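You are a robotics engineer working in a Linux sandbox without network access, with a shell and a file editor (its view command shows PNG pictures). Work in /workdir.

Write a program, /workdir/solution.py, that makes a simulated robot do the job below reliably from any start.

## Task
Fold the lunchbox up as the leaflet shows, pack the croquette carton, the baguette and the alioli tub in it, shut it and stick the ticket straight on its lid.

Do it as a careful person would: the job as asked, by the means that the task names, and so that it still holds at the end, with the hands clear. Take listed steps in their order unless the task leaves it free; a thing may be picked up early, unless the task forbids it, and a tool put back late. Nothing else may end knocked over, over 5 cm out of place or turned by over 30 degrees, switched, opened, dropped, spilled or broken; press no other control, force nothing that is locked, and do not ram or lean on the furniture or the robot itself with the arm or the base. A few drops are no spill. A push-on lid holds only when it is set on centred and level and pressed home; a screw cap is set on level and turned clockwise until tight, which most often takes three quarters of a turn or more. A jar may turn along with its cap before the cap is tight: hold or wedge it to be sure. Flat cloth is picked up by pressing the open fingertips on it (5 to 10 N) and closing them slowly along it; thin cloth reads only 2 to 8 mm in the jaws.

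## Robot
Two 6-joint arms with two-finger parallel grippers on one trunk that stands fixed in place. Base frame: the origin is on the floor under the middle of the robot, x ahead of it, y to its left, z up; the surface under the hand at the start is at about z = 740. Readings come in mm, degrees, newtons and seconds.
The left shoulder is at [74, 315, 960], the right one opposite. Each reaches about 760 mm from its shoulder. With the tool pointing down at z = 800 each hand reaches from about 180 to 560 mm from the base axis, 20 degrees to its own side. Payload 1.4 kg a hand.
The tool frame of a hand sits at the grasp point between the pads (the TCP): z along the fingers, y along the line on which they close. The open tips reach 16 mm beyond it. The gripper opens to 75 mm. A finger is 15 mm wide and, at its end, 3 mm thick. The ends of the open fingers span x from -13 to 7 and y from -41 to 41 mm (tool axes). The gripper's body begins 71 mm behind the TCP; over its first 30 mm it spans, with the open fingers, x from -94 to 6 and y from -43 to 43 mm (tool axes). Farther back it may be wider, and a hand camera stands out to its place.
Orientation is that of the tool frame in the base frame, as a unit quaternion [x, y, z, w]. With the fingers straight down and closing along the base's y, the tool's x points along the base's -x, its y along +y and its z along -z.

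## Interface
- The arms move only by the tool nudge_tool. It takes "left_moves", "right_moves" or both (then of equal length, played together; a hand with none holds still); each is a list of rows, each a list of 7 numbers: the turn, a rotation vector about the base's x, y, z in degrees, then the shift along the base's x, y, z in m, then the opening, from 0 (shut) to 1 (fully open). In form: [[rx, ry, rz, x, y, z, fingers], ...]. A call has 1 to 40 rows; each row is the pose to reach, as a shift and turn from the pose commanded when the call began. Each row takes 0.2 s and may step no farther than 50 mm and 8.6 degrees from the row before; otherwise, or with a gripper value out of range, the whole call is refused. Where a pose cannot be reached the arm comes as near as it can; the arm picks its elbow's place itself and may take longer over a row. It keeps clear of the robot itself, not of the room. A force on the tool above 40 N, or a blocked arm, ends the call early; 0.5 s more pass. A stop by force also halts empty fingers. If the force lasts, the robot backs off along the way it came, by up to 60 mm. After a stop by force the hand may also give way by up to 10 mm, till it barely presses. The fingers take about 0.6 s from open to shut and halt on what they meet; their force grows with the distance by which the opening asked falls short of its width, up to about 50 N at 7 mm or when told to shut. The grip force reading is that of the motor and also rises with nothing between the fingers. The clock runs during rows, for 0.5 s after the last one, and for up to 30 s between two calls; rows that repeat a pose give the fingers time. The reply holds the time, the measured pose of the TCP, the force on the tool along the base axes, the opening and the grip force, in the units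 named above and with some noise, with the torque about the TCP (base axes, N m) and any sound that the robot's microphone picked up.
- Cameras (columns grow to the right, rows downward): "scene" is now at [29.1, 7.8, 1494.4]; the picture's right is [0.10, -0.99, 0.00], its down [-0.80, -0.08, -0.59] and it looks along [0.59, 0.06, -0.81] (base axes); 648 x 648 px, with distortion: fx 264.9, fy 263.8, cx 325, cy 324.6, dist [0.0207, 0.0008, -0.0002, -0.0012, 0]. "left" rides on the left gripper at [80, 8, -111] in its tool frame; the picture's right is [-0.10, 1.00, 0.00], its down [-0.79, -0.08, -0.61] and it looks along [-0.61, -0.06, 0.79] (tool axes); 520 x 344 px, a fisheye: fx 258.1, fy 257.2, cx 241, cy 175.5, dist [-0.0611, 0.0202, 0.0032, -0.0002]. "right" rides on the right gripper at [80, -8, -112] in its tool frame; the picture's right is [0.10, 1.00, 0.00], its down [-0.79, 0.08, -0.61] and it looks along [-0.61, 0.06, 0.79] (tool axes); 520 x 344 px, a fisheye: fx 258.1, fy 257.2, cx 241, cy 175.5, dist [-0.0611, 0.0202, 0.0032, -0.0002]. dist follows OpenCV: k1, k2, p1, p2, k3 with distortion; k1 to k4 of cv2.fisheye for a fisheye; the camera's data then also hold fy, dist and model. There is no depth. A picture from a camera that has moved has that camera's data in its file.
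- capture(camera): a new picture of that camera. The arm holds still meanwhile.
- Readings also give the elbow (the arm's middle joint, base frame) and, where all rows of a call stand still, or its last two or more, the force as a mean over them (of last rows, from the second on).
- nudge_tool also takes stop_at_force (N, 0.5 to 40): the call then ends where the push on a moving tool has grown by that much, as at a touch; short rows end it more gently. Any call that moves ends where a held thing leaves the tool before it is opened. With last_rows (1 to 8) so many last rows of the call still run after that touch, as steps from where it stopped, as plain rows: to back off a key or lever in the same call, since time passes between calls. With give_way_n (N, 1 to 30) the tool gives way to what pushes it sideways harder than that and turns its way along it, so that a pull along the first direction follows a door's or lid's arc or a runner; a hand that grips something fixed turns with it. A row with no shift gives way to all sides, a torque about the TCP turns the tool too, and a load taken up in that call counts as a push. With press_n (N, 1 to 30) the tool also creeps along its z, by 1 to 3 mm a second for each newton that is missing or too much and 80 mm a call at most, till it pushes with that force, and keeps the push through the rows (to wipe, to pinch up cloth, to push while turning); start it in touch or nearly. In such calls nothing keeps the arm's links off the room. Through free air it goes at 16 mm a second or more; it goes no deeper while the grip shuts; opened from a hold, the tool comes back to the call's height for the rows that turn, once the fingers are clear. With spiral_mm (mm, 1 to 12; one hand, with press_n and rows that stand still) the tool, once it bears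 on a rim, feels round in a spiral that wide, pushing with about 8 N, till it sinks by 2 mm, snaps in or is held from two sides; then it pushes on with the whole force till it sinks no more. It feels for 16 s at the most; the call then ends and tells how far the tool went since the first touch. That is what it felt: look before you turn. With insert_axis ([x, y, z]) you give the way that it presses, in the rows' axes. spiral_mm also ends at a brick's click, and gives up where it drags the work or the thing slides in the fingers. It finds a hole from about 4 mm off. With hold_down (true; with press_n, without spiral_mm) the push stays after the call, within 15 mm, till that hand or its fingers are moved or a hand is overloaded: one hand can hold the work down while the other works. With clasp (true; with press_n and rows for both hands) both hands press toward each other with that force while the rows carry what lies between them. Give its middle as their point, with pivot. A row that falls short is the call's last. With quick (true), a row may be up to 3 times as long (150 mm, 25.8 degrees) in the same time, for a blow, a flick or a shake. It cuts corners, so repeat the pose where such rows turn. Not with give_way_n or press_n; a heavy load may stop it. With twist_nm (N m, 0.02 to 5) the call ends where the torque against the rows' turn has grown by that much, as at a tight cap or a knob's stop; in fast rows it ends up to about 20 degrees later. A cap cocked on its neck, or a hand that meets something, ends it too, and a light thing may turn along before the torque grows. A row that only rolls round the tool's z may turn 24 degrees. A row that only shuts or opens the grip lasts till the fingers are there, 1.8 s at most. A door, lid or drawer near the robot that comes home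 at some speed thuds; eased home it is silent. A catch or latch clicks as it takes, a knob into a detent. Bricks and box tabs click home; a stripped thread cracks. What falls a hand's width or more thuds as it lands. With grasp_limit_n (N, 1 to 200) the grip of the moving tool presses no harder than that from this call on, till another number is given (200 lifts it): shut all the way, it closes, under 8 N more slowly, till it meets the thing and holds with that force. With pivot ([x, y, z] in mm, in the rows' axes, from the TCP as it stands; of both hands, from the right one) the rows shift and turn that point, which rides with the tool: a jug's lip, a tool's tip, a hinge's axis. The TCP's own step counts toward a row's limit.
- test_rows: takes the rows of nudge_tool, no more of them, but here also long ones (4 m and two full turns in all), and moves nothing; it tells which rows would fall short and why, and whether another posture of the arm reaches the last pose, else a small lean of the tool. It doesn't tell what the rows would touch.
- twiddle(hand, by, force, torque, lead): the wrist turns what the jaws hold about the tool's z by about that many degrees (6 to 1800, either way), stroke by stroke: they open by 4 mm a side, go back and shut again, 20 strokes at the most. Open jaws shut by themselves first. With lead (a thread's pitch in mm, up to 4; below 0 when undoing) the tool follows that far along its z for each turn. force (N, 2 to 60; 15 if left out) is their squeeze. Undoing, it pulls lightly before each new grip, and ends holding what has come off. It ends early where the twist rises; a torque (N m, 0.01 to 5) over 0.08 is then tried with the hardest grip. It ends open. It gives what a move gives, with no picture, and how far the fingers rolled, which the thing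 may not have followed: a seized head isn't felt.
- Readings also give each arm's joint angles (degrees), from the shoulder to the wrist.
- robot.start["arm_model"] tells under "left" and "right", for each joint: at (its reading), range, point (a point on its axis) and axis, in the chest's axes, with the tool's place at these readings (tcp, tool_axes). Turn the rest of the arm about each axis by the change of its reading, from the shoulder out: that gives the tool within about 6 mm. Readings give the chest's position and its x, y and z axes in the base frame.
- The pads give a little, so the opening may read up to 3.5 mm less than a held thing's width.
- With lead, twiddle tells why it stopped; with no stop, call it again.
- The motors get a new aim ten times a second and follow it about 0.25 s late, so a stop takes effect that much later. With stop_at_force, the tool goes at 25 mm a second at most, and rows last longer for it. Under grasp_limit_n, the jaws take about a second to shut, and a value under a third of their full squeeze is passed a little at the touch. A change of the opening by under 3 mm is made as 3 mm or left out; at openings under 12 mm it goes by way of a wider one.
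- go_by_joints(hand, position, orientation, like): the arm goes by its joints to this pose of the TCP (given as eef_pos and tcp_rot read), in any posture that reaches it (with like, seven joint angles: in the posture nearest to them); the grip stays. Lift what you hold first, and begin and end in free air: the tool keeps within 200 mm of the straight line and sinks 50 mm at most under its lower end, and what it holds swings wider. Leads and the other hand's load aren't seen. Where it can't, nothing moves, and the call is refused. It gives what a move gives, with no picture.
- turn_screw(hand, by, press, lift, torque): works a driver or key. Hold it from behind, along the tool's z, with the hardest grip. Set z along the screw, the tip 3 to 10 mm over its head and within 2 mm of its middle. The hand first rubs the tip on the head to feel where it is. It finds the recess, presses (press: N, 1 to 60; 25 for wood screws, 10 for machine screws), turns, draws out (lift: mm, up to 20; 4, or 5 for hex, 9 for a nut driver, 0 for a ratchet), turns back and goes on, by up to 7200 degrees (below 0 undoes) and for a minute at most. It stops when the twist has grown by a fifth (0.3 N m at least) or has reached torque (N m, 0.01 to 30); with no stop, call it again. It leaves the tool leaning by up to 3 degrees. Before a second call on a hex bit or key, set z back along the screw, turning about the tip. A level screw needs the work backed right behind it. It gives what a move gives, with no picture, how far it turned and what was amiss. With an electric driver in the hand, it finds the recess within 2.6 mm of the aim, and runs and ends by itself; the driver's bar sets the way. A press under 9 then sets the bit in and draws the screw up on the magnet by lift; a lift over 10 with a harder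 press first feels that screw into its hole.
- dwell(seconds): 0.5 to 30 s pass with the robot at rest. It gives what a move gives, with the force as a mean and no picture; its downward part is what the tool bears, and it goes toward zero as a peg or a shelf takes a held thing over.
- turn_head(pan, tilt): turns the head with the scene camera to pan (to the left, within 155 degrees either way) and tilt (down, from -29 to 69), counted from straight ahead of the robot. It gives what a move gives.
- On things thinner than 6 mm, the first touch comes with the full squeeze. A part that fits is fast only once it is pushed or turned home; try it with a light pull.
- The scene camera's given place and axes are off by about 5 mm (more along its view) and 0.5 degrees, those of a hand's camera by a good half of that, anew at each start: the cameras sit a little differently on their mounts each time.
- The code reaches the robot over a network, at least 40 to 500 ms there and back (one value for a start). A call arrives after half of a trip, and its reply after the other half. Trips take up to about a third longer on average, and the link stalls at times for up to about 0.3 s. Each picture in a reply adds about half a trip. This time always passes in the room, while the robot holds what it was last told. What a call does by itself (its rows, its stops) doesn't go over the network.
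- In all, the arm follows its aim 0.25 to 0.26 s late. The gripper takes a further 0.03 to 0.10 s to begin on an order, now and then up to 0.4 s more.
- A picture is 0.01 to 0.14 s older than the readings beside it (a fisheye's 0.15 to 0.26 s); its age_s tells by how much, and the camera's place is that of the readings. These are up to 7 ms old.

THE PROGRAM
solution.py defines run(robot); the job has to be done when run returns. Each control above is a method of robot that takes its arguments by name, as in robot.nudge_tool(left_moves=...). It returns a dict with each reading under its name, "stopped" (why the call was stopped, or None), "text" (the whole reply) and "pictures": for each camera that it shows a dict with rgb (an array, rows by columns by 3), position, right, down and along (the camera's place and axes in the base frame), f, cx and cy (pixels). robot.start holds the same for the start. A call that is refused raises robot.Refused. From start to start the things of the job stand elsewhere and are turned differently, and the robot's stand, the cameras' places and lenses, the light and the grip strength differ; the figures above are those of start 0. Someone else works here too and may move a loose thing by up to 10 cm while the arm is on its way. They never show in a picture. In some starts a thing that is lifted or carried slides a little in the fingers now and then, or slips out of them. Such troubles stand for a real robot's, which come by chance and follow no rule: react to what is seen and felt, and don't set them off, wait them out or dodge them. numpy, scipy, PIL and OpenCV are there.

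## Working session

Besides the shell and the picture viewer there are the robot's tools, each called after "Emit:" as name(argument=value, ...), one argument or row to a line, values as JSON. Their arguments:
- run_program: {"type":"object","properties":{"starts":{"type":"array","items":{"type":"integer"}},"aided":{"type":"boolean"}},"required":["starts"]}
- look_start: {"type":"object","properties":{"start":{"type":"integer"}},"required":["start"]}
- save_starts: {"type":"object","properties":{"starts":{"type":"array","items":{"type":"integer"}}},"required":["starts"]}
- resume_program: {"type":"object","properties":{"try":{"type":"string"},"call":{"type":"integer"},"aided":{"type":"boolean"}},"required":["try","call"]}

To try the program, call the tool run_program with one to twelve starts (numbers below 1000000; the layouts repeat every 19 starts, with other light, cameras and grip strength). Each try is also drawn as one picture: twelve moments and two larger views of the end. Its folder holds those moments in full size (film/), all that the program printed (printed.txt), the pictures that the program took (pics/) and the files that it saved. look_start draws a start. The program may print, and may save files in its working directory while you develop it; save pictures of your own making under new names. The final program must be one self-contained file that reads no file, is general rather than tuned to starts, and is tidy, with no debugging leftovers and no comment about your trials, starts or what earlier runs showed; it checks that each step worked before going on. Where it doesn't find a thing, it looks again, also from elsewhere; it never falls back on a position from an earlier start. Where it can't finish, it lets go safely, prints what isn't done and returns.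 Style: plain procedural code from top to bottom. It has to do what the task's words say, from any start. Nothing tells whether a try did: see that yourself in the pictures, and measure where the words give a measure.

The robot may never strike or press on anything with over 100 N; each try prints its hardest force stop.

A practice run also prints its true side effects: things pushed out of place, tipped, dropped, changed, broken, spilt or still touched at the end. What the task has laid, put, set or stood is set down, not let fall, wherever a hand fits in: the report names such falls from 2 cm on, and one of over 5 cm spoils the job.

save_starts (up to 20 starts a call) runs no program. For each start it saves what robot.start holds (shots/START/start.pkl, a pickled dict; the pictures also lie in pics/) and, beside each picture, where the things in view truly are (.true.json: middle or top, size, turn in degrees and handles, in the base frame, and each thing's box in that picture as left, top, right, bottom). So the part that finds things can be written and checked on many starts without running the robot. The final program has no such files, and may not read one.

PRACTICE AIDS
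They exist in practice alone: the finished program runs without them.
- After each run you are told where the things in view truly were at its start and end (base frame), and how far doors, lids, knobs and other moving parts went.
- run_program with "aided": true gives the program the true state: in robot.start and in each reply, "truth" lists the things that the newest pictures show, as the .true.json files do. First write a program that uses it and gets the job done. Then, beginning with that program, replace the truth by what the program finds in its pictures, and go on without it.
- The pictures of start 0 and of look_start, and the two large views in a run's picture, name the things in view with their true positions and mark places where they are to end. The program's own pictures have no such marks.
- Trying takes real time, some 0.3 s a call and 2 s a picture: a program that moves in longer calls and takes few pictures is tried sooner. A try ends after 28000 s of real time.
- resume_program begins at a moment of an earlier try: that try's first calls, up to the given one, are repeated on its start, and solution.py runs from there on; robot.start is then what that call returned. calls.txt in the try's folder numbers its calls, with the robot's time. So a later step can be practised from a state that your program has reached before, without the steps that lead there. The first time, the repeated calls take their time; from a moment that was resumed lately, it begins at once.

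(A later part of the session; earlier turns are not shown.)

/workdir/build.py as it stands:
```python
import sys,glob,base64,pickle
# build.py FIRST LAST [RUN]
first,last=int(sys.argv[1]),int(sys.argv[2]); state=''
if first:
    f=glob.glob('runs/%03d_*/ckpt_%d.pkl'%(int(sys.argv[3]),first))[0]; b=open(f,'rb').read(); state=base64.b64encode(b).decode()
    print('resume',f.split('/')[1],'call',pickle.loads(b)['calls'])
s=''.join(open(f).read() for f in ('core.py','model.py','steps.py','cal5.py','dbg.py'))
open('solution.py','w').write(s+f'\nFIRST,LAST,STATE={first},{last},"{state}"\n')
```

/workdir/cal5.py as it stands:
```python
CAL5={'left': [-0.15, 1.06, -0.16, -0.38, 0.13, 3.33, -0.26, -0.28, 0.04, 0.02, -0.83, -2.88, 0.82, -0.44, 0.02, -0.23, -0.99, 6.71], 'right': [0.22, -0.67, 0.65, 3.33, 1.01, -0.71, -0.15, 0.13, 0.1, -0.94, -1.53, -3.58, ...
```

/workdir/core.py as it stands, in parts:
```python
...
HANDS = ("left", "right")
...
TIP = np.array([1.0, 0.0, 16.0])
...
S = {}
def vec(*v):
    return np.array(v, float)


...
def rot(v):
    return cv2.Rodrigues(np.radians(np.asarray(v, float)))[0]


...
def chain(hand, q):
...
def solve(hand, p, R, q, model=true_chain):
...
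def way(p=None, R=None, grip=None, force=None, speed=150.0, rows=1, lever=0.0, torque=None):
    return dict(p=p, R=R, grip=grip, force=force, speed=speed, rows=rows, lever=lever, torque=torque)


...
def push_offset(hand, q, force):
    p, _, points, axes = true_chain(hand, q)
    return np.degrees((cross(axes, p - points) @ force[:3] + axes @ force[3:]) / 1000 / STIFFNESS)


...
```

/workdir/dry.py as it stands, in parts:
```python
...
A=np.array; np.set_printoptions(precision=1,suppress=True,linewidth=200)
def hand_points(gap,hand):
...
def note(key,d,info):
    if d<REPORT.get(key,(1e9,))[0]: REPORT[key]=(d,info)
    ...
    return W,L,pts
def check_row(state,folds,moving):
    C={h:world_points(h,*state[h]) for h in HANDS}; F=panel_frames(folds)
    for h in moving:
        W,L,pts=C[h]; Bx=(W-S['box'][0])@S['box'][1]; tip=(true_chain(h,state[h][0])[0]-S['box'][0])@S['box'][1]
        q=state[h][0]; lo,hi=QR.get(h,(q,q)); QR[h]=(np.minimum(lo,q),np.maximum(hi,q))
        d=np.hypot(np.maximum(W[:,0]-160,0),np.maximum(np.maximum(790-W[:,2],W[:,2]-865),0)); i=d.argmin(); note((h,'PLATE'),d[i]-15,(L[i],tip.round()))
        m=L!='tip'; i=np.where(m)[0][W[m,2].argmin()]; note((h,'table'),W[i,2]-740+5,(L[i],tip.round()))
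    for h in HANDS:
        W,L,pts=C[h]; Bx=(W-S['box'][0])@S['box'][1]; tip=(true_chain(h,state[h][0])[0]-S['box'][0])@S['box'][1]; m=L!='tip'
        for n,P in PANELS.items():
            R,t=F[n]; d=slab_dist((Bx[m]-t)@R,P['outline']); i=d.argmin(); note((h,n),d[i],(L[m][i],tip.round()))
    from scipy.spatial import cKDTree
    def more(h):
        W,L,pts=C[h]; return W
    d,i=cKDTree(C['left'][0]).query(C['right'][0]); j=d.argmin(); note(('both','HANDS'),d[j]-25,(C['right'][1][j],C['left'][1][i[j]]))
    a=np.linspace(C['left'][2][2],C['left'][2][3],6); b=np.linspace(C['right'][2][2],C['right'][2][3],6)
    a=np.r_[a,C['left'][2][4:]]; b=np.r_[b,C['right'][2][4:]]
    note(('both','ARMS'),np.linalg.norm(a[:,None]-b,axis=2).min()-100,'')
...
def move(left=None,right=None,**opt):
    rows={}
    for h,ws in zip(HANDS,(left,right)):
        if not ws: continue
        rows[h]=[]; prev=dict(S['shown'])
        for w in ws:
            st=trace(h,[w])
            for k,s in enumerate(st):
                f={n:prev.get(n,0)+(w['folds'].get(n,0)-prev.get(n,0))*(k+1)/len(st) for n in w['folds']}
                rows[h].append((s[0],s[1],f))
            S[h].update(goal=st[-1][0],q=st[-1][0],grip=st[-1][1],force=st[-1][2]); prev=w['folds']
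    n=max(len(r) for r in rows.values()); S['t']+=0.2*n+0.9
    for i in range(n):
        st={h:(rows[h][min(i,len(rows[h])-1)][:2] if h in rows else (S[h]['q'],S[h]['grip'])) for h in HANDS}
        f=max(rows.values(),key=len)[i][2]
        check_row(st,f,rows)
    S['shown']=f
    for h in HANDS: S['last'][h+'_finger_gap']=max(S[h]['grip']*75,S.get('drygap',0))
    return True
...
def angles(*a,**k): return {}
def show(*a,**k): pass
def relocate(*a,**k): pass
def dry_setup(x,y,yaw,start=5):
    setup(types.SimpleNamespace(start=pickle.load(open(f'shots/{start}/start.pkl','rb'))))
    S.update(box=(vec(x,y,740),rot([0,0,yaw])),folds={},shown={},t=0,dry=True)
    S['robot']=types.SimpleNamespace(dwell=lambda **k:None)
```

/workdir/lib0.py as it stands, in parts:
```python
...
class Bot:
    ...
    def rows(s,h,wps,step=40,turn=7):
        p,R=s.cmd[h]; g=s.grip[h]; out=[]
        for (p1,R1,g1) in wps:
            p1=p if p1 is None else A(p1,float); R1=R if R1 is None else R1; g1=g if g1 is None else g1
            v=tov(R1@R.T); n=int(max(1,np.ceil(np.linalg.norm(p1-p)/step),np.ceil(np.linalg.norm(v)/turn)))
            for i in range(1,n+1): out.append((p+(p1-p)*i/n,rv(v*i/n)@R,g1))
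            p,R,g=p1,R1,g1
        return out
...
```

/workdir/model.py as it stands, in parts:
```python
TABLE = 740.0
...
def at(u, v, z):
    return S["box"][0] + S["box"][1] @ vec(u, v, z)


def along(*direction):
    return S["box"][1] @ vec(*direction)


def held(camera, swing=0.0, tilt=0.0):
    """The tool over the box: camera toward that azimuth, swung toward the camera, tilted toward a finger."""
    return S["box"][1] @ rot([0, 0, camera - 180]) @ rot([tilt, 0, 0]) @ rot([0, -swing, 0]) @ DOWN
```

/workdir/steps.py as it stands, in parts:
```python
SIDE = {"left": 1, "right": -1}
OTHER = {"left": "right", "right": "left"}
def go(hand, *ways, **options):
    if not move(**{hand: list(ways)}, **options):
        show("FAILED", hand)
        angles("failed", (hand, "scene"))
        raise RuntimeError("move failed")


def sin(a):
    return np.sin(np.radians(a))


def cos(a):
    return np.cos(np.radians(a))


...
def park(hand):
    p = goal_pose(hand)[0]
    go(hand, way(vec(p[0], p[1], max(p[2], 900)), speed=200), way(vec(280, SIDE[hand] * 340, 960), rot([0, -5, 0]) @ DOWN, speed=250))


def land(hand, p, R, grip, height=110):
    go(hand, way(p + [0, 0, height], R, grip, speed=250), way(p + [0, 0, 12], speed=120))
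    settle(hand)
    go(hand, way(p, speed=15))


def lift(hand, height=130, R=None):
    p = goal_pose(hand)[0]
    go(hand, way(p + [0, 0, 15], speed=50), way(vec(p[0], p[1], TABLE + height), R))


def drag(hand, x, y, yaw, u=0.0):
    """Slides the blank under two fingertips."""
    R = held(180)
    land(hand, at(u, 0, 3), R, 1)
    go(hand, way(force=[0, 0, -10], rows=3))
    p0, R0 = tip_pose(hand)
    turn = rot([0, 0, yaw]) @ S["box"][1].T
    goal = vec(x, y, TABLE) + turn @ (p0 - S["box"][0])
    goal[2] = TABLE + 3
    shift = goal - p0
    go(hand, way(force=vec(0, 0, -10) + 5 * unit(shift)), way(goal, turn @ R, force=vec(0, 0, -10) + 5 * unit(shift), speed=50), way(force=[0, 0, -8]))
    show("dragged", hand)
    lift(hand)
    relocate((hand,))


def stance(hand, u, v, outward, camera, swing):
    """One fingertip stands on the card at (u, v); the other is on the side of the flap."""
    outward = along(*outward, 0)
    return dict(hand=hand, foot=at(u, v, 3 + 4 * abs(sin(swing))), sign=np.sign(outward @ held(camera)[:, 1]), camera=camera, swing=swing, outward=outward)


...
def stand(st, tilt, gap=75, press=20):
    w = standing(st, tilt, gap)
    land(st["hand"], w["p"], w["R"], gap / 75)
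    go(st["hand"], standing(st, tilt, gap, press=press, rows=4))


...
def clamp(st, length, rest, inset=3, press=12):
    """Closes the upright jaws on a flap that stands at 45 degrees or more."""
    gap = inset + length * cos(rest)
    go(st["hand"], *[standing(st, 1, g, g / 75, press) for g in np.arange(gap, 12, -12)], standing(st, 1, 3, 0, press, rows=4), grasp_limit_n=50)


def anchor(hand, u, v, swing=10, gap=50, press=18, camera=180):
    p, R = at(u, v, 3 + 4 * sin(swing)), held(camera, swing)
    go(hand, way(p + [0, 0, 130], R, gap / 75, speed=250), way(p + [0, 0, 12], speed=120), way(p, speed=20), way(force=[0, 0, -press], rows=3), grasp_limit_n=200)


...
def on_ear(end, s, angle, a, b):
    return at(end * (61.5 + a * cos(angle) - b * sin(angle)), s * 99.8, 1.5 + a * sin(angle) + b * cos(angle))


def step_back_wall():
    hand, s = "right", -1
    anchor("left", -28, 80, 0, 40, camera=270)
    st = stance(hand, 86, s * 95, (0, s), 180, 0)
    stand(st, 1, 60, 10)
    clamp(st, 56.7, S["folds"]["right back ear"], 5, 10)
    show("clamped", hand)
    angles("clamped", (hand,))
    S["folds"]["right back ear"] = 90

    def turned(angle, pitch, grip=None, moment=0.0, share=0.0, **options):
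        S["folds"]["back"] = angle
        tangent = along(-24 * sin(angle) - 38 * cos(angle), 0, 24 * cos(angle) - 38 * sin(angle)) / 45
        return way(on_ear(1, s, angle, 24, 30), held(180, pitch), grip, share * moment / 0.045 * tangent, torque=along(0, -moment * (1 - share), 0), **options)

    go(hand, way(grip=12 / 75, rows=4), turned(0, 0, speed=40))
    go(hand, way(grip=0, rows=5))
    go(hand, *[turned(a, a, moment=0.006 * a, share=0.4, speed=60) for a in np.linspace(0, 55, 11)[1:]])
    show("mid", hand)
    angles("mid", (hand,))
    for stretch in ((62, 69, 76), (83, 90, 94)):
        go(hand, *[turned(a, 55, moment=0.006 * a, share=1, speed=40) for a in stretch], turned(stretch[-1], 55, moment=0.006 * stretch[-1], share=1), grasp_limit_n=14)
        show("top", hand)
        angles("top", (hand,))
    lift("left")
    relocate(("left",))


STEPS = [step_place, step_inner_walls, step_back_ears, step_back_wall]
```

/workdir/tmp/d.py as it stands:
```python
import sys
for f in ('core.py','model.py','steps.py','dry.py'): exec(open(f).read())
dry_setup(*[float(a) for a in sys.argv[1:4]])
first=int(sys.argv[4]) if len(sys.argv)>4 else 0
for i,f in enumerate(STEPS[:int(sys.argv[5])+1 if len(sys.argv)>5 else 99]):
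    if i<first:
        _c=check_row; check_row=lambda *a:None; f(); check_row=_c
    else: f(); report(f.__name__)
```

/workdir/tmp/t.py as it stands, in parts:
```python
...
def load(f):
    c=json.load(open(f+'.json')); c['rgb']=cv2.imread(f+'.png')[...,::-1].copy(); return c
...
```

```bash
cd /workdir
python3 - <<'E'
s=open('steps.py').read()
a=s.index("    go(hand, way(grip=12 / 75, rows=4), turned(0, 0, speed=40))")
s=s[:a]+'''    go(hand, way(grip=12 / 75, rows=4), turned(0, 0, speed=40))
    go(hand, way(grip=0, rows=5))
    go(hand, *[turned(a, a, moment=0.006 * a, share=0.4, speed=60) for a in np.linspace(0, 42, 9)[1:]])
    show("mid", hand)
    angles("mid", (hand,))
    for stretch in ((50, 58, 66, 74), (82, 90, 94, 94)):
        go(hand, *[turned(a, 42, moment=0.006 * a, share=1, speed=40) for a in stretch], grasp_limit_n=14)
        show("top", hand)
        angles("top", (hand,))
    go(hand, *[turned(a, 42, moment=0.012 * (a - 52), share=1, speed=60) for a in (84, 74, 64, 54)])
    go(hand, way(grip=0.3, rows=3), way(on_ear(1, s, 54, 24, 30) + along(-40, 0, 70)), way(at(0, -100, 170), held(180, 10)))
    lift("left")
    relocate(("left",))


def step_forward():
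    park("left")
    drag("right", 395, 0, 0, -10)


def flat_test():
    for hand, grip, lean in (("left", 0, 5), ("right", 1, 6)):
        s = SIDE[hand]
        park(hand)
        anchor(OTHER[hand], -85, -s * 55, 0, 40)
        R = held(180, 0, -s * lean)
        off = -s * grip * 37.5 * R[:, 1]
        lead = 3 * (1 - grip)
        land(hand, at(-88, s * (156.5 + lead + 7), 0) + off, R, grip)
        go(hand, way(force=[0, 0, -3], rows=2))
        show("down", hand)
        go(hand, way(at(-88, s * (156.5 + lead - 2), 0) + off, force=along(0, -s * 6, -1.5), speed=20), way(force=along(0, -s * 6, -1.5), rows=2))
        show("edge", hand)
        angles("edge", (hand,))
        for angle, push in ((8, 6), (20, 5), (40, 4), (60, 3), (95, 2)):
            go(hand, way(at(-88, s * (99.8 + lead + 56.7 * cos(angle)), min(36, 56.7 * sin(angle))) + off, force=along(0, -s * push, 0), speed=30))
            show("up", hand)
            angles("up", (hand,))
        go(hand, way(at(-88, s * 135, 45) + off, speed=80), way(at(-88, s * 140, 130) + off))
        lift(OTHER[hand])
        relocate((hand,))


STEPS = [step_place, step_inner_walls, step_back_ears, step_back_wall, step_forward, flat_test]
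'''
s=s.replace('''        tangent = along(-24 * sin(angle) - 38 * cos(angle), 0, 24 * cos(angle) - 38 * sin(angle)) / 45
        return way(on_ear(1, s, angle, 24, 30), held(180, pitch), grip, share * moment / 0.045 * tangent,''','''        tangent = along(-24 * sin(angle) - 44 * cos(angle), 0, 24 * cos(angle) - 44 * sin(angle)) / 50
        return way(on_ear(1, s, angle, 24, 36), held(180, pitch), grip, share * moment / 0.05 * tangent * [0.6, 0.6, 1.2],''')
s=s.replace('anchor("left", -28, 80, 0, 40, camera=270)','anchor("left", -25, 70, 0, 40, camera=255)')
open('steps.py','w').write(s)
E
python3 tmp/d.py 335 2 -2 3 && python3 build.py 3 5 27
```

```text
== step_back_wall t=174 l:[34 15 75 28 90 39]..[ 35  38 121  60  95 108] r:[ 20   4  75 -13  85  23]..[ 47  53 140  65 120  40]
     left left back ear 0 finger [-25.  70.   3.]
     right lid 5 rail [  24. -100.   23.]
     right right back ear 0 finger [  86. -114.    3.]
     right right wing 5 rail [  24. -100.   23.]
     both HANDS 8 rail cam
     right PLATE 6 cam [  11. -100.  109.]
== step_forward t=190 l:[ -9  -6 105  62  89  -9]..[ 35  13 112  71  91 108] r:[39 23 53 44 90 39]..[44 58 93 76 94 46]
     right back 0 finger [41. -0.  3.]
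     right lid 0 rail [24. -0.  3.]
== flat_test t=243 l:[ -9  -6 105  18  85  -9]..[ 46  33 137  71  90  44] r:[-9 -7 76 19 85 -9]..[ 47  38 135  71  91  49]
     left PLATE -15 cam [-88. 167.   0.]
     both HANDS -8 finger rail
     both ARMS -15
     right PLATE -15 cam [ -88. -126.    7.]
resume 027_start5 call 110
```

Emit:
resume_program(
  try="027_start5",
  call=110,
  aided=true,
)

```text
start 5: the program crashed; ended at 169 s after 18 calls; force stops 0; side effects: menu box is still touched; menu box right back ear is still touched; picture: runs/028_start5/film.png
truly, at the start (base frame, mm): lunchbox middle [352.0, 15.0, 741.0], turned -94.0 degrees; croquette carton middle [649.0, 225.0, 756.0], turned -86.0 degrees; lunchbox inside top [356.0, 14.0, 743.0], turned -94.0 degrees; baguette middle [661.0, 354.0, 755.0], turned 151.0 degrees; alioli tub middle [465.0, 390.0, 762.0], turned 42.0 degrees; ticket middle [598.0, -298.0, 815.0], turned -98.0 degrees; lunchbox left inner wall middle [365.0, 218.0, 741.0], turned to 0.0 degrees (shut 90.0, open 0.0); lunchbox right front ear middle [252.0, -107.0, 741.0], turned to -0.0 degrees (shut 90.0, open 0.0); lunchbox left wall top middle [363.0, 184.0, 741.0], turned to 0.0 degrees (shut 90.0, open 0.0); lunchbox left outer wall middle [361.0, 149.0, 741.0], turned to 0.0 degrees (shut 90.0, open 0.0); lunchbox front wall middle [260.0, 21.0, 741.0], turned to 0.0 degrees (shut 90.0, open 0.0); lunchbox right outer wall middle [343.0, -120.0, 741.0], turned to 0.0 degrees (shut 90.0, open 0.0); lunchbox right wall top middle [341.0, -155.0, 741.0], turned to 0.0 degrees (shut 90.0, open 0.0); lunchbox left back ear middle [452.0, 136.0, 741.0], turned to 0.0 degrees (shut 90.0, open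 0.0); lunchbox left front ear middle [269.0, 148.0, 741.0], turned to -0.0 degrees (shut 90.0, open 0.0); lunchbox right inner wall middle [339.0, -189.0, 741.0], turned to 0.0 degrees (shut 90.0, open 0.0)
truly, at the end (base frame, mm): lunchbox middle [330.0, 3.0, 741.0], turned -96.0 degrees; croquette carton middle [649.0, 225.0, 756.0], turned -86.0 degrees; lunchbox inside top [334.0, 3.0, 743.0], turned -96.0 degrees; baguette middle [661.0, 354.0, 755.0], turned 151.0 degrees; alioli tub middle [465.0, 390.0, 762.0], turned 42.0 degrees; ticket middle [598.0, -298.0, 815.0], turned -98.0 degrees; lunchbox right back ear middle [384.0, -104.0, 782.0], turned to 88.2 degrees (shut 90.0, open 0.0); lunchbox left outer wall middle [345.0, 138.0, 742.0], turned to 0.0 degrees (shut 90.0, open 0.0); lunchbox right outer wall middle [316.0, -131.0, 742.0], turned to 0.0 degrees (shut 90.0, open 0.0); lunchbox left front ear middle [253.0, 140.0, 742.0], turned to 0.0 degrees (shut 90.0, open 0.0); lunchbox right wall top middle [312.0, -166.0, 742.0], turned to -0.1 degrees (shut 90.0, open 0.0); lunchbox left wall top middle [349.0, 172.0, 742.0], turned to 0.2 degrees (shut 90.0, open 0.0); lunchbox left back ear middle [409.0, 108.0, 780.0], turned to 62.0 degrees (shut 90.0, open 0.0); lunchbox front wall middle [238.0, 13.0, 742.0], turned to 0.0 degrees (shut 90.0, open 0.0); lunchbox back wall middle [415.0, -6.0, 763.0], turned to 42.8 degrees (shut 90.0, open 0.0); lunchbox right lid wing middle [470.0, -128.0, 826.0], turned to 0.0 degrees (shut 90.0, open 0.0)
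truly, parts that move: lunchbox left inner wall turns from 90 (shut) to 0 (open) degrees: 0 at the start, 0 to 14 on the way, 14 at the end; lunchbox right front ear turns from 90 (shut) to 0 (open) degrees: -0 at the start, -0 to -0 on the way, 0 at the end; lunchbox left wall top turns from 90 (shut) to 0 (open) degrees: 0 at the start, 0 to 0.2 on the way, 0.2 at the end; lunchbox left outer wall turns from 90 (shut) to 0 (open) degrees: 0 at the start, 0 to 0.1 on the way, 0 at the end; lunchbox front wall turns from 90 (shut) to 0 (open) degrees: 0 at the start, 0 to 0 on the way, 0 at the end; lunchbox right outer wall turns from 90 (shut) to 0 (open) degrees: 0 at the start, 0 to 0.1 on the way, 0 at the end; lunchbox right wall top turns from 90 (shut) to 0 (open) degrees: 0 at the start, -0.1 to 0 on the way, -0.1 at the end; lunchbox left back ear turns from 90 (shut) to 0 (open) degrees: 0 at the start, 0 to 124.9 on the way, 62 at the end
===== 3 step_back_wall call 110
  ## at #111 [336.1   5.5  -2.9]  LBE=62 RBE=62 RI=20
clamped t=160 r tip [ 84.4 -98.2   2.8] err [-1.5 -1.7 -0.2] rot 0.4 F [-2. -1. 11.] M [2. 3. 6.] gap 2.4
  ## clamped #121 [336.2   5.2  -2.8]  LBE=62 RBE=90
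mid t=168 r tip [  51.2 -102.    39.8] err [-4.1 -2.2 -4.5] rot 1.6 F [ 5.  2. -3.] M [11. 26.  0.] gap 2.1
  ## mid #125 [333.    4.   -4.6]  back=41 LBE=62 RBE=88
   >> 168.8 right hand out of reach, approached as far as the arm can: row 3 (row 3: the arm would meet the robot's body; short by 21.0 mm and 3.0 degrees)
FAILED t=169 r tip [  42.1 -102.4   37.1] err [0. 0. 0.] rot 0.0 F [7. 1. 1.] M [12.  2. -2.] gap 2.7
  ## failed #128 [330.2   3.4  -6.1]  back=43 LBE=62 RBE=88 RI=20
Traceback (most recent call last):
  File "solution.py", line 576, in run
    STEPS[i]()
    ~~~~~~~~^^
  File "solution.py", line 486, in step_back_wall
    go(hand, *[turned(a, 42, moment=0.006 * a, share=1, speed=40) for a in stretch], grasp_limit_n=14)
    ~~^^^^^^^^^^^^^^^^^^^^^^^^^^^^^^^^^^^^^^^^^^^^^^^^^^^^^^^^^^^^^^^^^^^^^^^^^^^^^^^^^^^^^^^^^^^^^^^^
  File "solution.py", line 295, in go
    raise RuntimeError("move failed")
RuntimeError: move failed
```

```bash
cd /workdir && tail -4 runs/028_start5/calls.txt | cut -c1-900; tail -4 runs/027_start5/calls.txt | cut -c1-500; ls runs/028_start5; python3 - <<'E'
import pickle,numpy as np
st=pickle.load(open('shots/5/start.pkl','rb'))
print(st.keys()); print(st['arm_model']['right']); print(st['text'][-600:])
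E
```

```text
125 167.6 s capture
126 168.8 s nudge_tool
127 168.9 s capture
128 169.0 s capture
125 168.3 s capture
126 169.8 s nudge_tool
127 169.8 s capture
128 169.9 s capture
calls.txt
film
film.png
pics
printed.txt
solution.py
dict_keys(['stopped', 'text', 'time', 'left_eef_pos', 'left_tcp_rot', 'left_contact_force', 'left_moment', 'left_finger_gap', 'left_grasp_force', 'left_joint angles', 'left_elbow', 'right_eef_pos', 'right_tcp_rot', 'right_contact_force', 'right_moment', 'right_finger_gap', 'right_grasp_force', 'right_joint angles', 'right_elbow', 'chest position', 'chest axes', 'head pan, tilt', 'pictures', 'arm_model'])
{'at': [44.7, 17.38, 0.0, 90.18, 72.27, 90.26, 43.9], 'range': [[-148.0, 173.0], [-88.0, 118.0], [0.0, 0.0], [2.0, 175.0], [-88.0, 88.0], [2.0, 178.0], [-118.0, 118.0]], 'point': [[60.0, -300.0, -40.9], [74.2, -285.9, 0.0], [74.2, -285.9, 0.0], [130.3, -230.4, 251.9], [309.2, -53.4, 235.2], [337.4, -25.5, 161.3], [309.5, -53.3, 125.9]], 'axis': [[0.0, 0.0, 1.0], [-0.7034, 0.7108, 0.0], [0.0, 0.0, 0.0], [-0.7034, 0.7108, 0.0], [-0.7034, 0.7108, 0.0], [-0.7108, -0.7034, -0.0029], [0.0052, -0.0012, -1.0]], 'slides': [False, False, False, False, False, False, False], 'tcp': [266.2, -54.1, -5.3], 'tool_axes': [[-0.9999, -0.014, -0.0052], [-0.014, 0.9999, -0.0013], [0.0052, -0.0012, -1.0]]}
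]
left_moment: [0.03, 0.0, -0.03]
left_finger_gap: 75.0
left_grasp_force: 0.1
left_joint angles: [13.1, 19.2, 0.0, 87.9, 72.7, 89.7, 12.6]
left_elbow: [164.1, 276.1, 1209.0]
right_eef_pos: [266.1, -54.2, 954.9]
right_tcp_rot: [-0.007, 1.0, -0.001, 0.003]
right_contact_force: [-0.9, -0.4, 0.6]
right_moment: [0.01, -0.03, -0.01]
right_finger_gap: 75.0
right_grasp_force: 0.0
right_joint angles: [44.7, 17.4, 0.0, 90.2, 72.3, 90.3, 43.9]
right_elbow: [129.9, -230.0, 1211.8]
chest position: [0.1, -0.1, 959.9]
chest axes: [[1.0, 0.0, 0.0], [0.0, 1.0, 0.0], [0.0, 0.0, 1.0]]
head pan, tilt: [4.2, 59.1]
```

View /workdir/runs/028_start5/film.png

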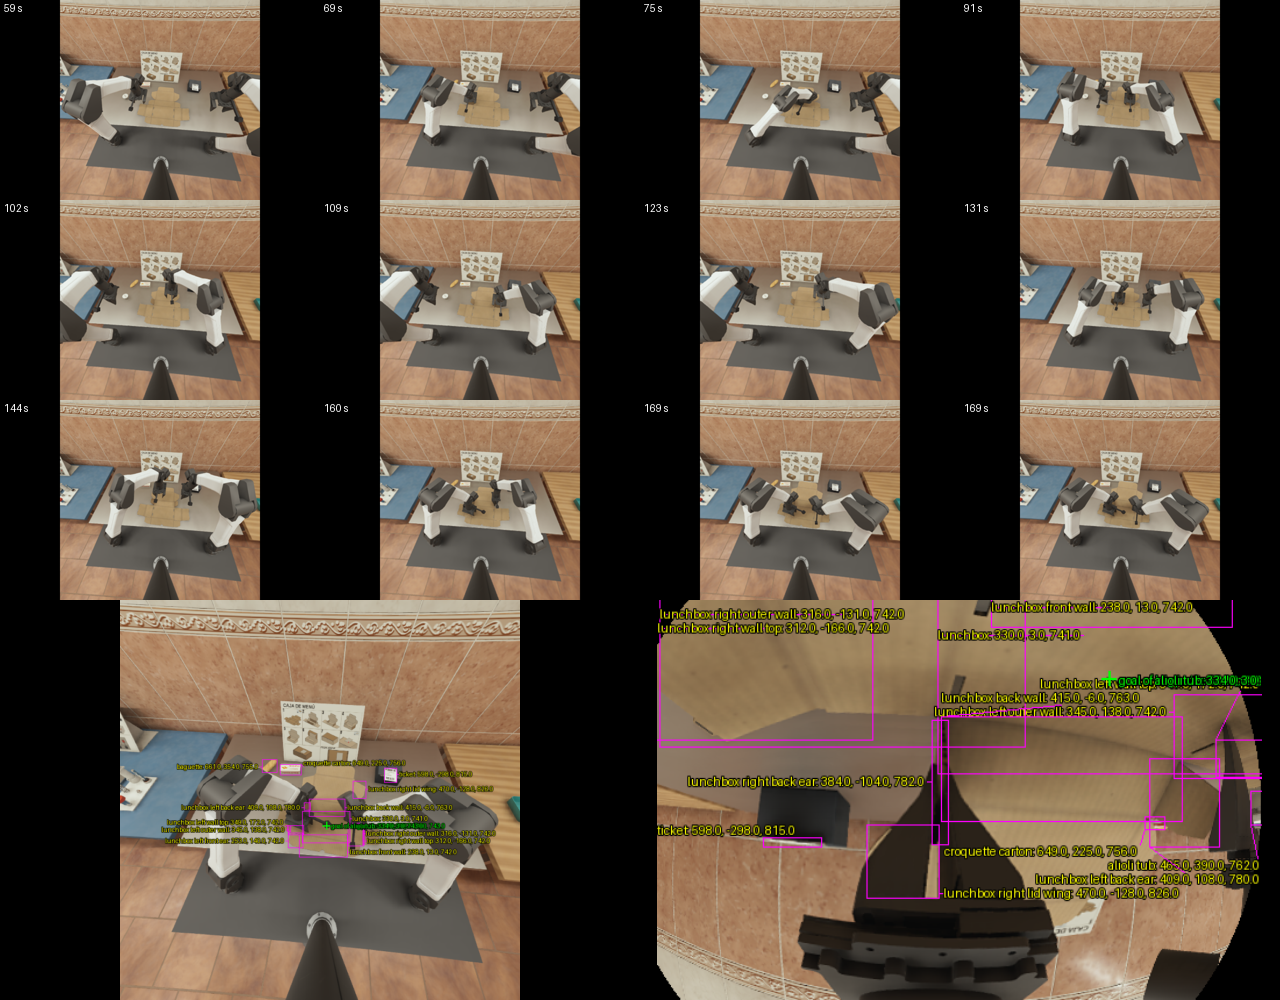

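```bash
cd /workdir && cat > tmp/k.py <<'E'
import sys
for f in ('core.py','model.py','steps.py','dry.py','cal5.py'): exec(open(f).read())
dry_setup(336.1,5.5,-2.9)
for h in HANDS: S[h]['cal']=A(CAL5[h])
hand='right';s=-1
ql=solve('left',at(-25,70,3),held(255),S['left']['q'])[0]
def pts(h,q,g):
    p,R,ps,_=chain(h,q); P,L=hand_points(g,h); return (P+TIP)@R.T+p,L,ps
Wl,Ll,_=pts('left',ql+push_offset('left',ql,vec(0,0,-18,0,0,0)),40)
from scipy.spatial import cKDTree
for pitch,b,angs,sc in((42,36,(42,50,58,66,74),[.6,.6,1.2]),(55,30,(55,62,69,76),[1,1,1])):
  for angle in angs:
    t=along(-24 * sin(angle) - 44 * cos(angle), 0, 24 * cos(angle) - 44 * sin(angle)) / 50
    q=solve(hand,on_ear(1,s,angle,24,b),held(180,pitch),S[hand]['q'])[0]
    qa=q+push_offset(hand,q,np.r_[0.006*angle/0.05*t*sc,0,0,0])
    W,L,ps=pts(hand,qa,3); d,i=cKDTree(Wl).query(W); j=d.argmin()
    print(pitch,angle,'cam',W[L=='cam'].mean(0),'j5,j6',ps[3],ps[4],'other',d[j].round(),L[j],Ll[i[j]])
E
python3 tmp/k.py; grep -rh "out of reach" runs/*/printed.txt | cut -c1-220 | sort | uniq | head -20
```

```text
42 42 cam [207.5 -98.5 827.2] j5,j6 [ 251.8 -124.1 1011. ] [305.  -75.2 968.3] other 61.0 rail cam
42 50 cam [ 196.  -101.9  824.9] j5,j6 [ 245.7 -124.2 1007.9] [297.1 -75.7 962.7] other 57.0 rail cam
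42 58 cam [ 184.8 -105.6  822. ] j5,j6 [ 240.  -124.5 1004. ] [289.3 -76.4 956.2] other 57.0 rail cam
42 66 cam [ 174.2 -109.4  818.4] j5,j6 [ 234.6 -124.9  999.2] [282.  -77.3 949. ] other 58.0 rail cam
42 74 cam [ 164.5 -113.2  814.4] j5,j6 [ 229.6 -125.4  993.8] [275.3 -78.4 941.5] other 61.0 rail cam
55 55 cam [ 182.1 -108.   781.3] j5,j6 [ 205.1 -133.1  971.4] [254.8 -75.9 935.5] other 58.0 rail cam
55 62 cam [ 172.9 -111.9  778.9] j5,j6 [ 200.7 -133.6  968.9] [248.9 -76.7 930.5] other 59.0 rail cam
55 69 cam [ 164.5 -115.6  776.1] j5,j6 [ 196.7 -134.1  966. ] [243.4 -77.5 925.3] other 61.0 rail cam
55 76 cam [ 157.1 -118.9  773.1] j5,j6 [ 193.2 -134.6  962.8] [238.4 -78.3 920. ] other 62.0 rail cam
    raise RuntimeError("out of reach")
   >> 101.9 right hand out of reach, approached as far as the arm can: row 8 (row 8: the arm would meet the robot's body; short by 5.0 mm and 0.0 degrees)
   >> 168.8 right hand out of reach, approached as far as the arm can: row 3 (row 3: the arm would meet the robot's body; short by 21.0 mm and 3.0 degrees)
   >> 169.8 right hand out of reach, approached as far as the arm can: row 4 (row 4: the arm would meet the robot's body; short by 7.0 mm and 1.0 degrees)
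   >> 67.4 right hand out of reach, approached as far as the arm can: row 7 (row 7: the arm would meet the robot's body; short by 15.0 mm and 3.0 degrees)
   >> 70.2 right hand out of reach, approached as far as the arm can: row 17 (row 17: the arm would meet the robot's body; short by 11.0 mm and 0.0 degrees)
   >> 71.2 right hand out of reach, approached as far as the arm can: row 3 (row 3: the arm would meet the robot's body; short by 3.0 mm and 7.0 degrees)
   >> 72.0 right hand out of reach, approached as far as the arm can: row 1 (row 1: the arm would meet the robot's body; short by 6.0 mm and 7.0 degrees)
   >> 72.7 right hand out of reach, approached as far as the arm can: row 1 (row 1: the arm would meet the robot's body; short by 13.0 mm and 7.0 degrees)
   >> 73.5 right hand out of reach, approached as far as the arm can: row 1 (row 1: the arm would meet the robot's body; short by 23.0 mm and 7.0 degrees)
   >> 74.3 right hand out of reach, approached as far as the arm can: row 1 (row 1: the arm would meet the robot's body; short by 34.0 mm and 7.0 degrees)
RuntimeError: out of reach
{'stopped': None, 'text': "time: 101.9\nleft_eef_pos: [369.1, 287.4, 789.6]\nleft_tcp_rot: [0.028, 0.999, -0.01, 0.023]\nleft_contact_force: [-1.2, 0.6, -2.1]\nleft_moment: [-0.05, -0.07, -0.05]\nleft_finger_gap: 74.7\nl
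```

```bash
cd /workdir
python3 - <<'E'
s=open('dry.py').read()
s=s.replace("def check_row(state,folds,moving):","def check_row(state,folds,moving,forces={}):")
s=s.replace("""        d=np.hypot(np.maximum(W[:,0]-160,0),np.maximum(np.maximum(790-W[:,2],W[:,2]-865),0)); i=d.argmin(); note((h,'PLATE'),d[i]-15,(L[i],tip.round()))""",
"""        pc,Rc,_,_=chain(h,q+push_offset(h,q,forces.get(h,np.zeros(6)))); Wc=(hand_points(state[h][1]*75,h)[0]+TIP)@Rc.T+pc
        d=np.hypot(np.maximum(Wc[:,0]-160,0),np.maximum(np.maximum(780-Wc[:,2],Wc[:,2]-865),0)); i=d.argmin(); note((h,'PLATE'),d[i]-20,(L[i],tip.round()))""")
s=s.replace("rows[h].append((s[0],s[1],f))","rows[h].append((s[0],s[1],f,s[2]))")
s=s.replace("check_row(st,f,rows)","check_row(st,f,rows,{h:r[min(i,len(r)-1)][3] for h,r in rows.items()})")
open('dry.py','w').write(s)
s=open('steps.py').read()
s=s.replace('''    show("dragged", hand)
''','''    show("dragged", hand)
    S["box"] = (vec(x, y, TABLE), rot([0, 0, yaw]))
''')
a=s.index("def step_back_wall"); b=s.index("def step_forward")
s=s[:a]+'''def step_back_wall():
    hand, s = "right", -1
    park("left")
    st = stance(hand, 86, s * 95, (0, s), 180, 0)
    stand(st, 1, 60, 10)
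    clamp(st, 56.7, S["folds"]["right back ear"], 5, 10)
    show("clamped", hand)
    angles("clamped", (hand,))
    S["folds"]["right back ear"] = 90
    start = S["box"][0].copy()

    def turned(angle, grip=None, moment=0.0, press=0.0, **options):
        S["folds"]["back"] = angle
        return way(on_ear(1, s, angle, 24, 33), held(180, min(angle, 52)), grip, vec(0, 0, -press), torque=along(0, -moment, 0), **options)

    go(hand, way(grip=12 / 75, rows=4), turned(0, speed=40))
    go(hand, way(grip=0, rows=5))
    ways = []
    for angle in np.linspace(0, 52, 11)[1:]:
        S["box"][0][:] = start + (vec(410, 0, TABLE) - start) * np.clip((angle - 20) / 32, 0, 1)
        ways.append(turned(angle, None, 0.005 * angle, 3, speed=60))
    go(hand, *ways)
    show("mid", hand)
    angles("mid", (hand,))
    for stretch in ((58, 66, 74), (82, 90, 93, 93)):
        go(hand, *[turned(a, None, 0.1, 11, speed=40) for a in stretch], grasp_limit_n=14)
        show("top", hand)
        angles("top", (hand,))
    go(hand, *[turned(a, None, 0, (a - 52) / 5, speed=60) for a in (84, 74, 64, 54)])
    go(hand, way(grip=0.3, rows=3), way(on_ear(1, s, 54, 24, 30) + along(-40, 0, 70)), way(at(0, -100, 170), held(180, 10)), grasp_limit_n=200)
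    relocate((hand,))


'''+s[b:]
s=s.replace('drag("right", 395, 0, 0, -10)','drag("right", 405, 0, 0, -20)')
s=s.replace('''        park(hand)
        anchor(OTHER[hand], -85, -s * 55, 0, 40)''','''        park(hand)
        anchor(OTHER[hand], -85, -s * (55 + 25 * grip), 0, 35)''')
open('steps.py','w').write(s)
E
python3 tmp/d.py 335 2 -2 3 && python3 build.py 3 5 27
```

```text
== step_back_wall t=170 l:[-9 -6 70 62 89 -9]..[ 35  36 110  71  96  35] r:[ 20  12  76 -31  85  22]..[ 39  52 134  64 120  31]
     right right back ear 0 finger [  86. -114.    3.]
== step_forward t=182 l:[ -9  -6 110  71  89  -9]..[ -9  -6 110  71  89  -9] r:[32 36 53 53 90 32]..[39 59 72 76 94 39]
== flat_test t=235 l:[-9 -6 94 25 85 -9]..[ 36  39 122  71  90  36] r:[-9 -6 74 27 85 -9]..[ 39  41 118  71  91  39]
resume 027_start5 call 110
```

Emit:
resume_program(
  try="027_start5",
  call=110,
  aided=true,
)

```text
start 5: the program ran to its end; ended at 238 s after 82 calls; force stops 0; side effects: none; picture: runs/029_start5/film.png
truly, at the start (base frame, mm): lunchbox middle [352.0, 15.0, 741.0], turned -94.0 degrees; croquette carton middle [649.0, 225.0, 756.0], turned -86.0 degrees; lunchbox inside top [356.0, 14.0, 743.0], turned -94.0 degrees; baguette middle [661.0, 354.0, 755.0], turned 151.0 degrees; alioli tub middle [465.0, 390.0, 762.0], turned 42.0 degrees; ticket middle [598.0, -298.0, 815.0], turned -98.0 degrees; lunchbox left inner wall middle [365.0, 218.0, 741.0], turned to 0.0 degrees (shut 90.0, open 0.0); lunchbox right front ear middle [252.0, -107.0, 741.0], turned to -0.0 degrees (shut 90.0, open 0.0); lunchbox left wall top middle [363.0, 184.0, 741.0], turned to 0.0 degrees (shut 90.0, open 0.0); lunchbox left outer wall middle [361.0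, 149.0, 741.0], turned to 0.0 degrees (shut 90.0, open 0.0); lunchbox front wall middle [260.0, 21.0, 741.0], turned to 0.0 degrees (shut 90.0, open 0.0); lunchbox right outer wall middle [343.0, -120.0, 741.0], turned to 0.0 degrees (shut 90.0, open 0.0); lunchbox right wall top middle [341.0, -155.0, 741.0], turned to 0.0 degrees (shut 90.0, open 0.0); lunchbox left back ear middle [452.0, 136.0, 741.0], turned to 0.0 degrees (shut 90.0, open 0.0); lunchbox left front ear middle [269.0, 148.0, 741.0], turned to -0.0 degrees (shut 90.0, open 0.0); lunchbox right inner wall middle [339.0, -189.0, 741.0], turned to 0.0 degrees (shut 90.0, open 0.0)
truly, at the end (base frame, mm): lunchbox middle [400.0, 2.0, 742.0], turned -94.0 degrees; croquette carton middle [649.0, 225.0, 756.0], turned -86.0 degrees; lunchbox inside top [404.0, 2.0, 743.0], turned -94.0 degrees; baguette middle [661.0, 354.0, 755.0], turned 151.0 degrees; alioli tub middle [465.0, 390.0, 762.0], turned 42.0 degrees; ticket middle [598.0, -298.0, 815.0], turned -98.0 degrees; lunchbox right front ear middle [300.0, -116.0, 752.0], turned to 23.3 degrees (shut 90.0, open 0.0); lunchbox left front ear middle [318.0, 136.0, 742.0], turned to 0.8 degrees (shut 90.0, open 0.0); lunchbox front wall middle [308.0, 9.0, 742.0], turned to -0.0 degrees (shut 90.0, open 0.0); lunchbox right outer wall middle [391.0, -132.0, 742.0], turned to 0.0 degrees (shut 90.0, open 0.0); lunchbox left outer wall middle [410.0, 137.0, 742.0], turned to 0.0 degrees (shut 90.0, open 0.0); lunchbox right wall top middle [388.0, -167.0, 742.0], turned to -0.2 degrees (shut 90.0, open 0.0); lunchbox right inner wall middle [386.0, -199.0, 752.0], turned to 20.1 degrees (shut 90.0, open 0.0); lunchbox left wall top middle [413.0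, 172.0, 742.0], turned to 0.1 degrees (shut 90.0, open 0.0); lunchbox left inner wall middle [415.0, 205.0, 749.0], turned to 13.9 degrees (shut 90.0, open 0.0); lunchbox right back ear middle [474.0, -116.0, 774.0], turned to 62.3 degrees (shut 90.0, open 0.0)
truly, parts that move: lunchbox left inner wall turns from 90 (shut) to 0 (open) degrees: 0 at the start, 0 to 14 on the way, 13.9 at the end; lunchbox right front ear turns from 90 (shut) to 0 (open) degrees: -0 at the start, -0 to 53.3 on the way, 23.3 at the end; lunchbox left wall top turns from 90 (shut) to 0 (open) degrees: 0 at the start, 0 to 0.2 on the way, 0.1 at the end; lunchbox left outer wall turns from 90 (shut) to 0 (open) degrees: 0 at the start, 0 to 0.1 on the way, 0 at the end; lunchbox front wall turns from 90 (shut) to 0 (open) degrees: 0 at the start, 0 to 0.4 on the way, -0 at the end; lunchbox right outer wall turns from 90 (shut) to 0 (open) degrees: 0 at the start, 0 to 0.1 on the way, 0 at the end; lunchbox right wall top turns from 90 (shut) to 0 (open) degrees: 0 at the start, -0.2 to 0 on the way, -0.2 at the end; lunchbox left back ear turns from 90 (shut) to 0 (open) degrees: 0 at the start, 0 to 62 on the way, 61.6 at the end
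_test call 144
  ## at #145 [400.4   2.8  -4.2]  back=19 LBE=62 lid=-1 RBE=62
down t=199 l tip [-93.5 169.3   2.7] err [-5.5  2.8  2.7] rot 1.1 F [-2.  1.  7.] M [ 0. -1.  2.] gap 0.0
edge t=201 l tip [-91.4 155.5   3.2] err [-3.4 -2.   3.2] rot 1.2 F [-1.  6.  5.] M [11. -1. -8.] gap 0.0
  ## edge #155 [400.3   2.1  -4.2]  LI=14 RBE=62 RI=20
up t=202 l tip [-90.9 155.2   9.1] err [-2.9 -3.8  1.2] rot 1.2 F [-1.  5. -2.] M [12. -6. -3.] gap 0.0
  ## up #157 [400.3   2.1  -4.2]  LFE=5 LI=14 RBE=62 RI=20
up t=203 l tip [-90.7 153.3  18.5] err [-2.7 -2.8 -0.9] rot 1.1 F [-2.  5. -2.] M [11. -8. -9.] gap 0.0
  ## up #159 [400.3   2.1  -4.2]  LFE=15 LI=14 RBE=62 RI=20
up t=204 l tip [-81.  126.2  38.8] err [  7.  -20.1   2.8] rot 4.8 F [-0.  1. -2.] M [ 2. -5.  0.] gap 0.0
  ## up #161 [400.3   2.1  -4.2]  LBE=62 LFE=1 LI=14 RI=20
up t=206 l tip [-81.6 113.7  38.6] err [  6.4 -17.5   2.6] rot 4.8 F [-2.  1.  0.] M [-0.  2. -3.] gap 0.0
  ## up #163 [400.3   2.1  -4.2]  LBE=62 LFE=1 LI=14 RI=20
up t=208 l tip [-85.7  83.8  38.5] err [  2.3 -14.    2.5] rot 3.6 F [-1.  2.  0.] M [-5. -3. -4.] gap 0.0
  ## up #165 [400.3   2.1  -4.2]  LBE=62 LFE=1 LI=14 RI=20
  ## at #168 [400.3   2.1  -4.2]  LBE=62 LFE=1 LI=14 RBE=62
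down t=226 r tip [ -90.9 -128.9    5.6] err [-2.9 -2.7  1.7] rot 0.9 F [-0.  0.  4.] M [-13.   2.  -1.] gap 74.4
edge t=228 r tip [ -90.1 -116.1    6.7] err [-2.1  1.1  2.8] rot 0.8 F [-1. -7.  1.] M [-23.   2.   1.] gap 75.0
  ## edge #178 [400.3   2.1  -4.2]  LI=14 RBE=62 RI=20
up t=229 r tip [ -89.9 -115.8   11.7] err [-1.9  2.8 -0.1] rot 0.8 F [-0. -5. -2.] M [-13.  -5.   1.] gap 75.0
  ## up #180 [400.3   2.1  -4.2]  LI=14 RBE=62 RFE=4 RI=20
up t=230 r tip [ -89.9 -113.8   23.6] err [-1.9  2.   0.3] rot 0.8 F [-1. -6. -1.] M [-9. -8.  0.] gap 75.0
  ## up #182 [400.3   2.1  -4.2]  LI=14 RBE=62 RFE=17 RI=20
up t=231 r tip [ -90.1 -104.5   42.7] err [-2.1  1.4  2.7] rot 0.8 F [-0. -4. -0.] M [-15.  -3.   6.] gap 75.0
  ## up #184 [400.3   2.1  -4.2]  LI=14 RBE=62 RFE=38 RI=20
up t=232 r tip [ -91.  -102.8   41. ] err [ -3.  -11.9   1.1] rot 2.0 F [-2. -8.  4.] M [-19.  -3.   6.] gap 75.0
  ## up #186 [400.3   2.1  -4.2]  LI=14 RBE=62 RFE=39 RI=20
up t=234 r tip [-91.6 -92.3  46. ] err [ -3.6 -34.7   6.1] rot 7.1 F [ -0. -11.  10.] M [-46.  -5.   7.] gap 75.0
  ## up #188 [400.3   2.1  -4.2]  LBE=62 LI=14 RFE=53 RI=20
  ## at #191 [400.3   2.1  -4.2]  LBE=62 LFE=1 LI=14 RFE=23 RI=20
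  ## at #192 [400.3   2.1  -4.2]  LFE=1 LI=14 RBE=62 RFE=23 RI=20
```

```bash
cd /workdir && head -22 runs/029_start5/printed.txt; python3 tmp/sheet.py 29 rl 0 8 4
```

```text
===== 3 step_back_wall call 110
  ## at #111 [336.1   5.5  -2.9]  LBE=62 RBE=62 RI=20
clamped t=157 r tip [  84.2 -102.3    2.9] err [-1.8 -5.8 -0.1] rot 1.8 F [-4. -3. 12.] M [  6. -19.  -1.] gap 2.1
  ## clamped #121 [336.4   0.3  -2.5]  LBE=62 RBE=92 RI=20
mid t=166 r tip [  41.4 -101.    34.7] err [-8.9 -1.2 -6. ] rot 2.2 F [-2.  0.  8.] M [ 0. 31.  5.] gap 2.1
  ## mid #125 [393.8  -2.   -1.7]  back=48 LBE=62 RBE=90 RI=20
top t=168 r tip [ 37.7 -99.   31. ] err [ 1.3  0.8 -2.7] rot 0.7 F [ 3.  0. 12.] M [-9.  2. 17.] gap 2.7
  ## top #127 [395.7  -1.   -2.7]  back=49 LBE=62 RBE=89 RI=20
top t=169 r tip [ 34.3 -99.   29.9] err [7.  0.8 6.2] rot 1.8 F [ 1. -2. 14.] M [-9. -2.  7.] gap 2.7
  ## top #129 [396.6  -0.3  -4.2]  back=51 LBE=62 RBE=88 RI=20
  ## at #132 [387.    8.7  -6.1]  back=19 LBE=62 lid=-1 RBE=63 RI=20
===== 4 step_forward call 132
  ## at #133 [387.    8.7  -6.1]  back=19 LBE=62 lid=-1 RBE=63 RI=20
dragged t=185 r tip [-2.8 -9.5  1.9] err [-0.5  1.2 -1.1] rot 1.6 F [-2.  1. 12.] M [-21.   2. -21.] gap 74.7
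  ## at #144 [400.4   2.8  -4.2]  back=19 LBE=62 lid=-1 RBE=62
===== 5 flat_test call 144
  ## at #145 [400.4   2.8  -4.2]  back=19 LBE=62 lid=-1 RBE=62
down t=199 l tip [-93.5 169.3   2.7] err [-5.5  2.8  2.7] rot 1.1 F [-2.  1.  7.] M [ 0. -1.  2.] gap 0.0
edge t=201 l tip [-91.4 155.5   3.2] err [-3.4 -2.   3.2] rot 1.2 F [-1.  6.  5.] M [11. -1. -8.] gap 0.0
  ## edge #155 [400.3   2.1  -4.2]  LI=14 RBE=62 RI=20
up t=202 l tip [-90.9 155.2   9.1] err [-2.9 -3.8  1.2] rot 1.2 F [-1.  5. -2.] M [12. -6. -3.] gap 0.0
  ## up #157 [400.3   2.1  -4.2]  LFE=5 LI=14 RBE=62 RI=20
21 pics
```

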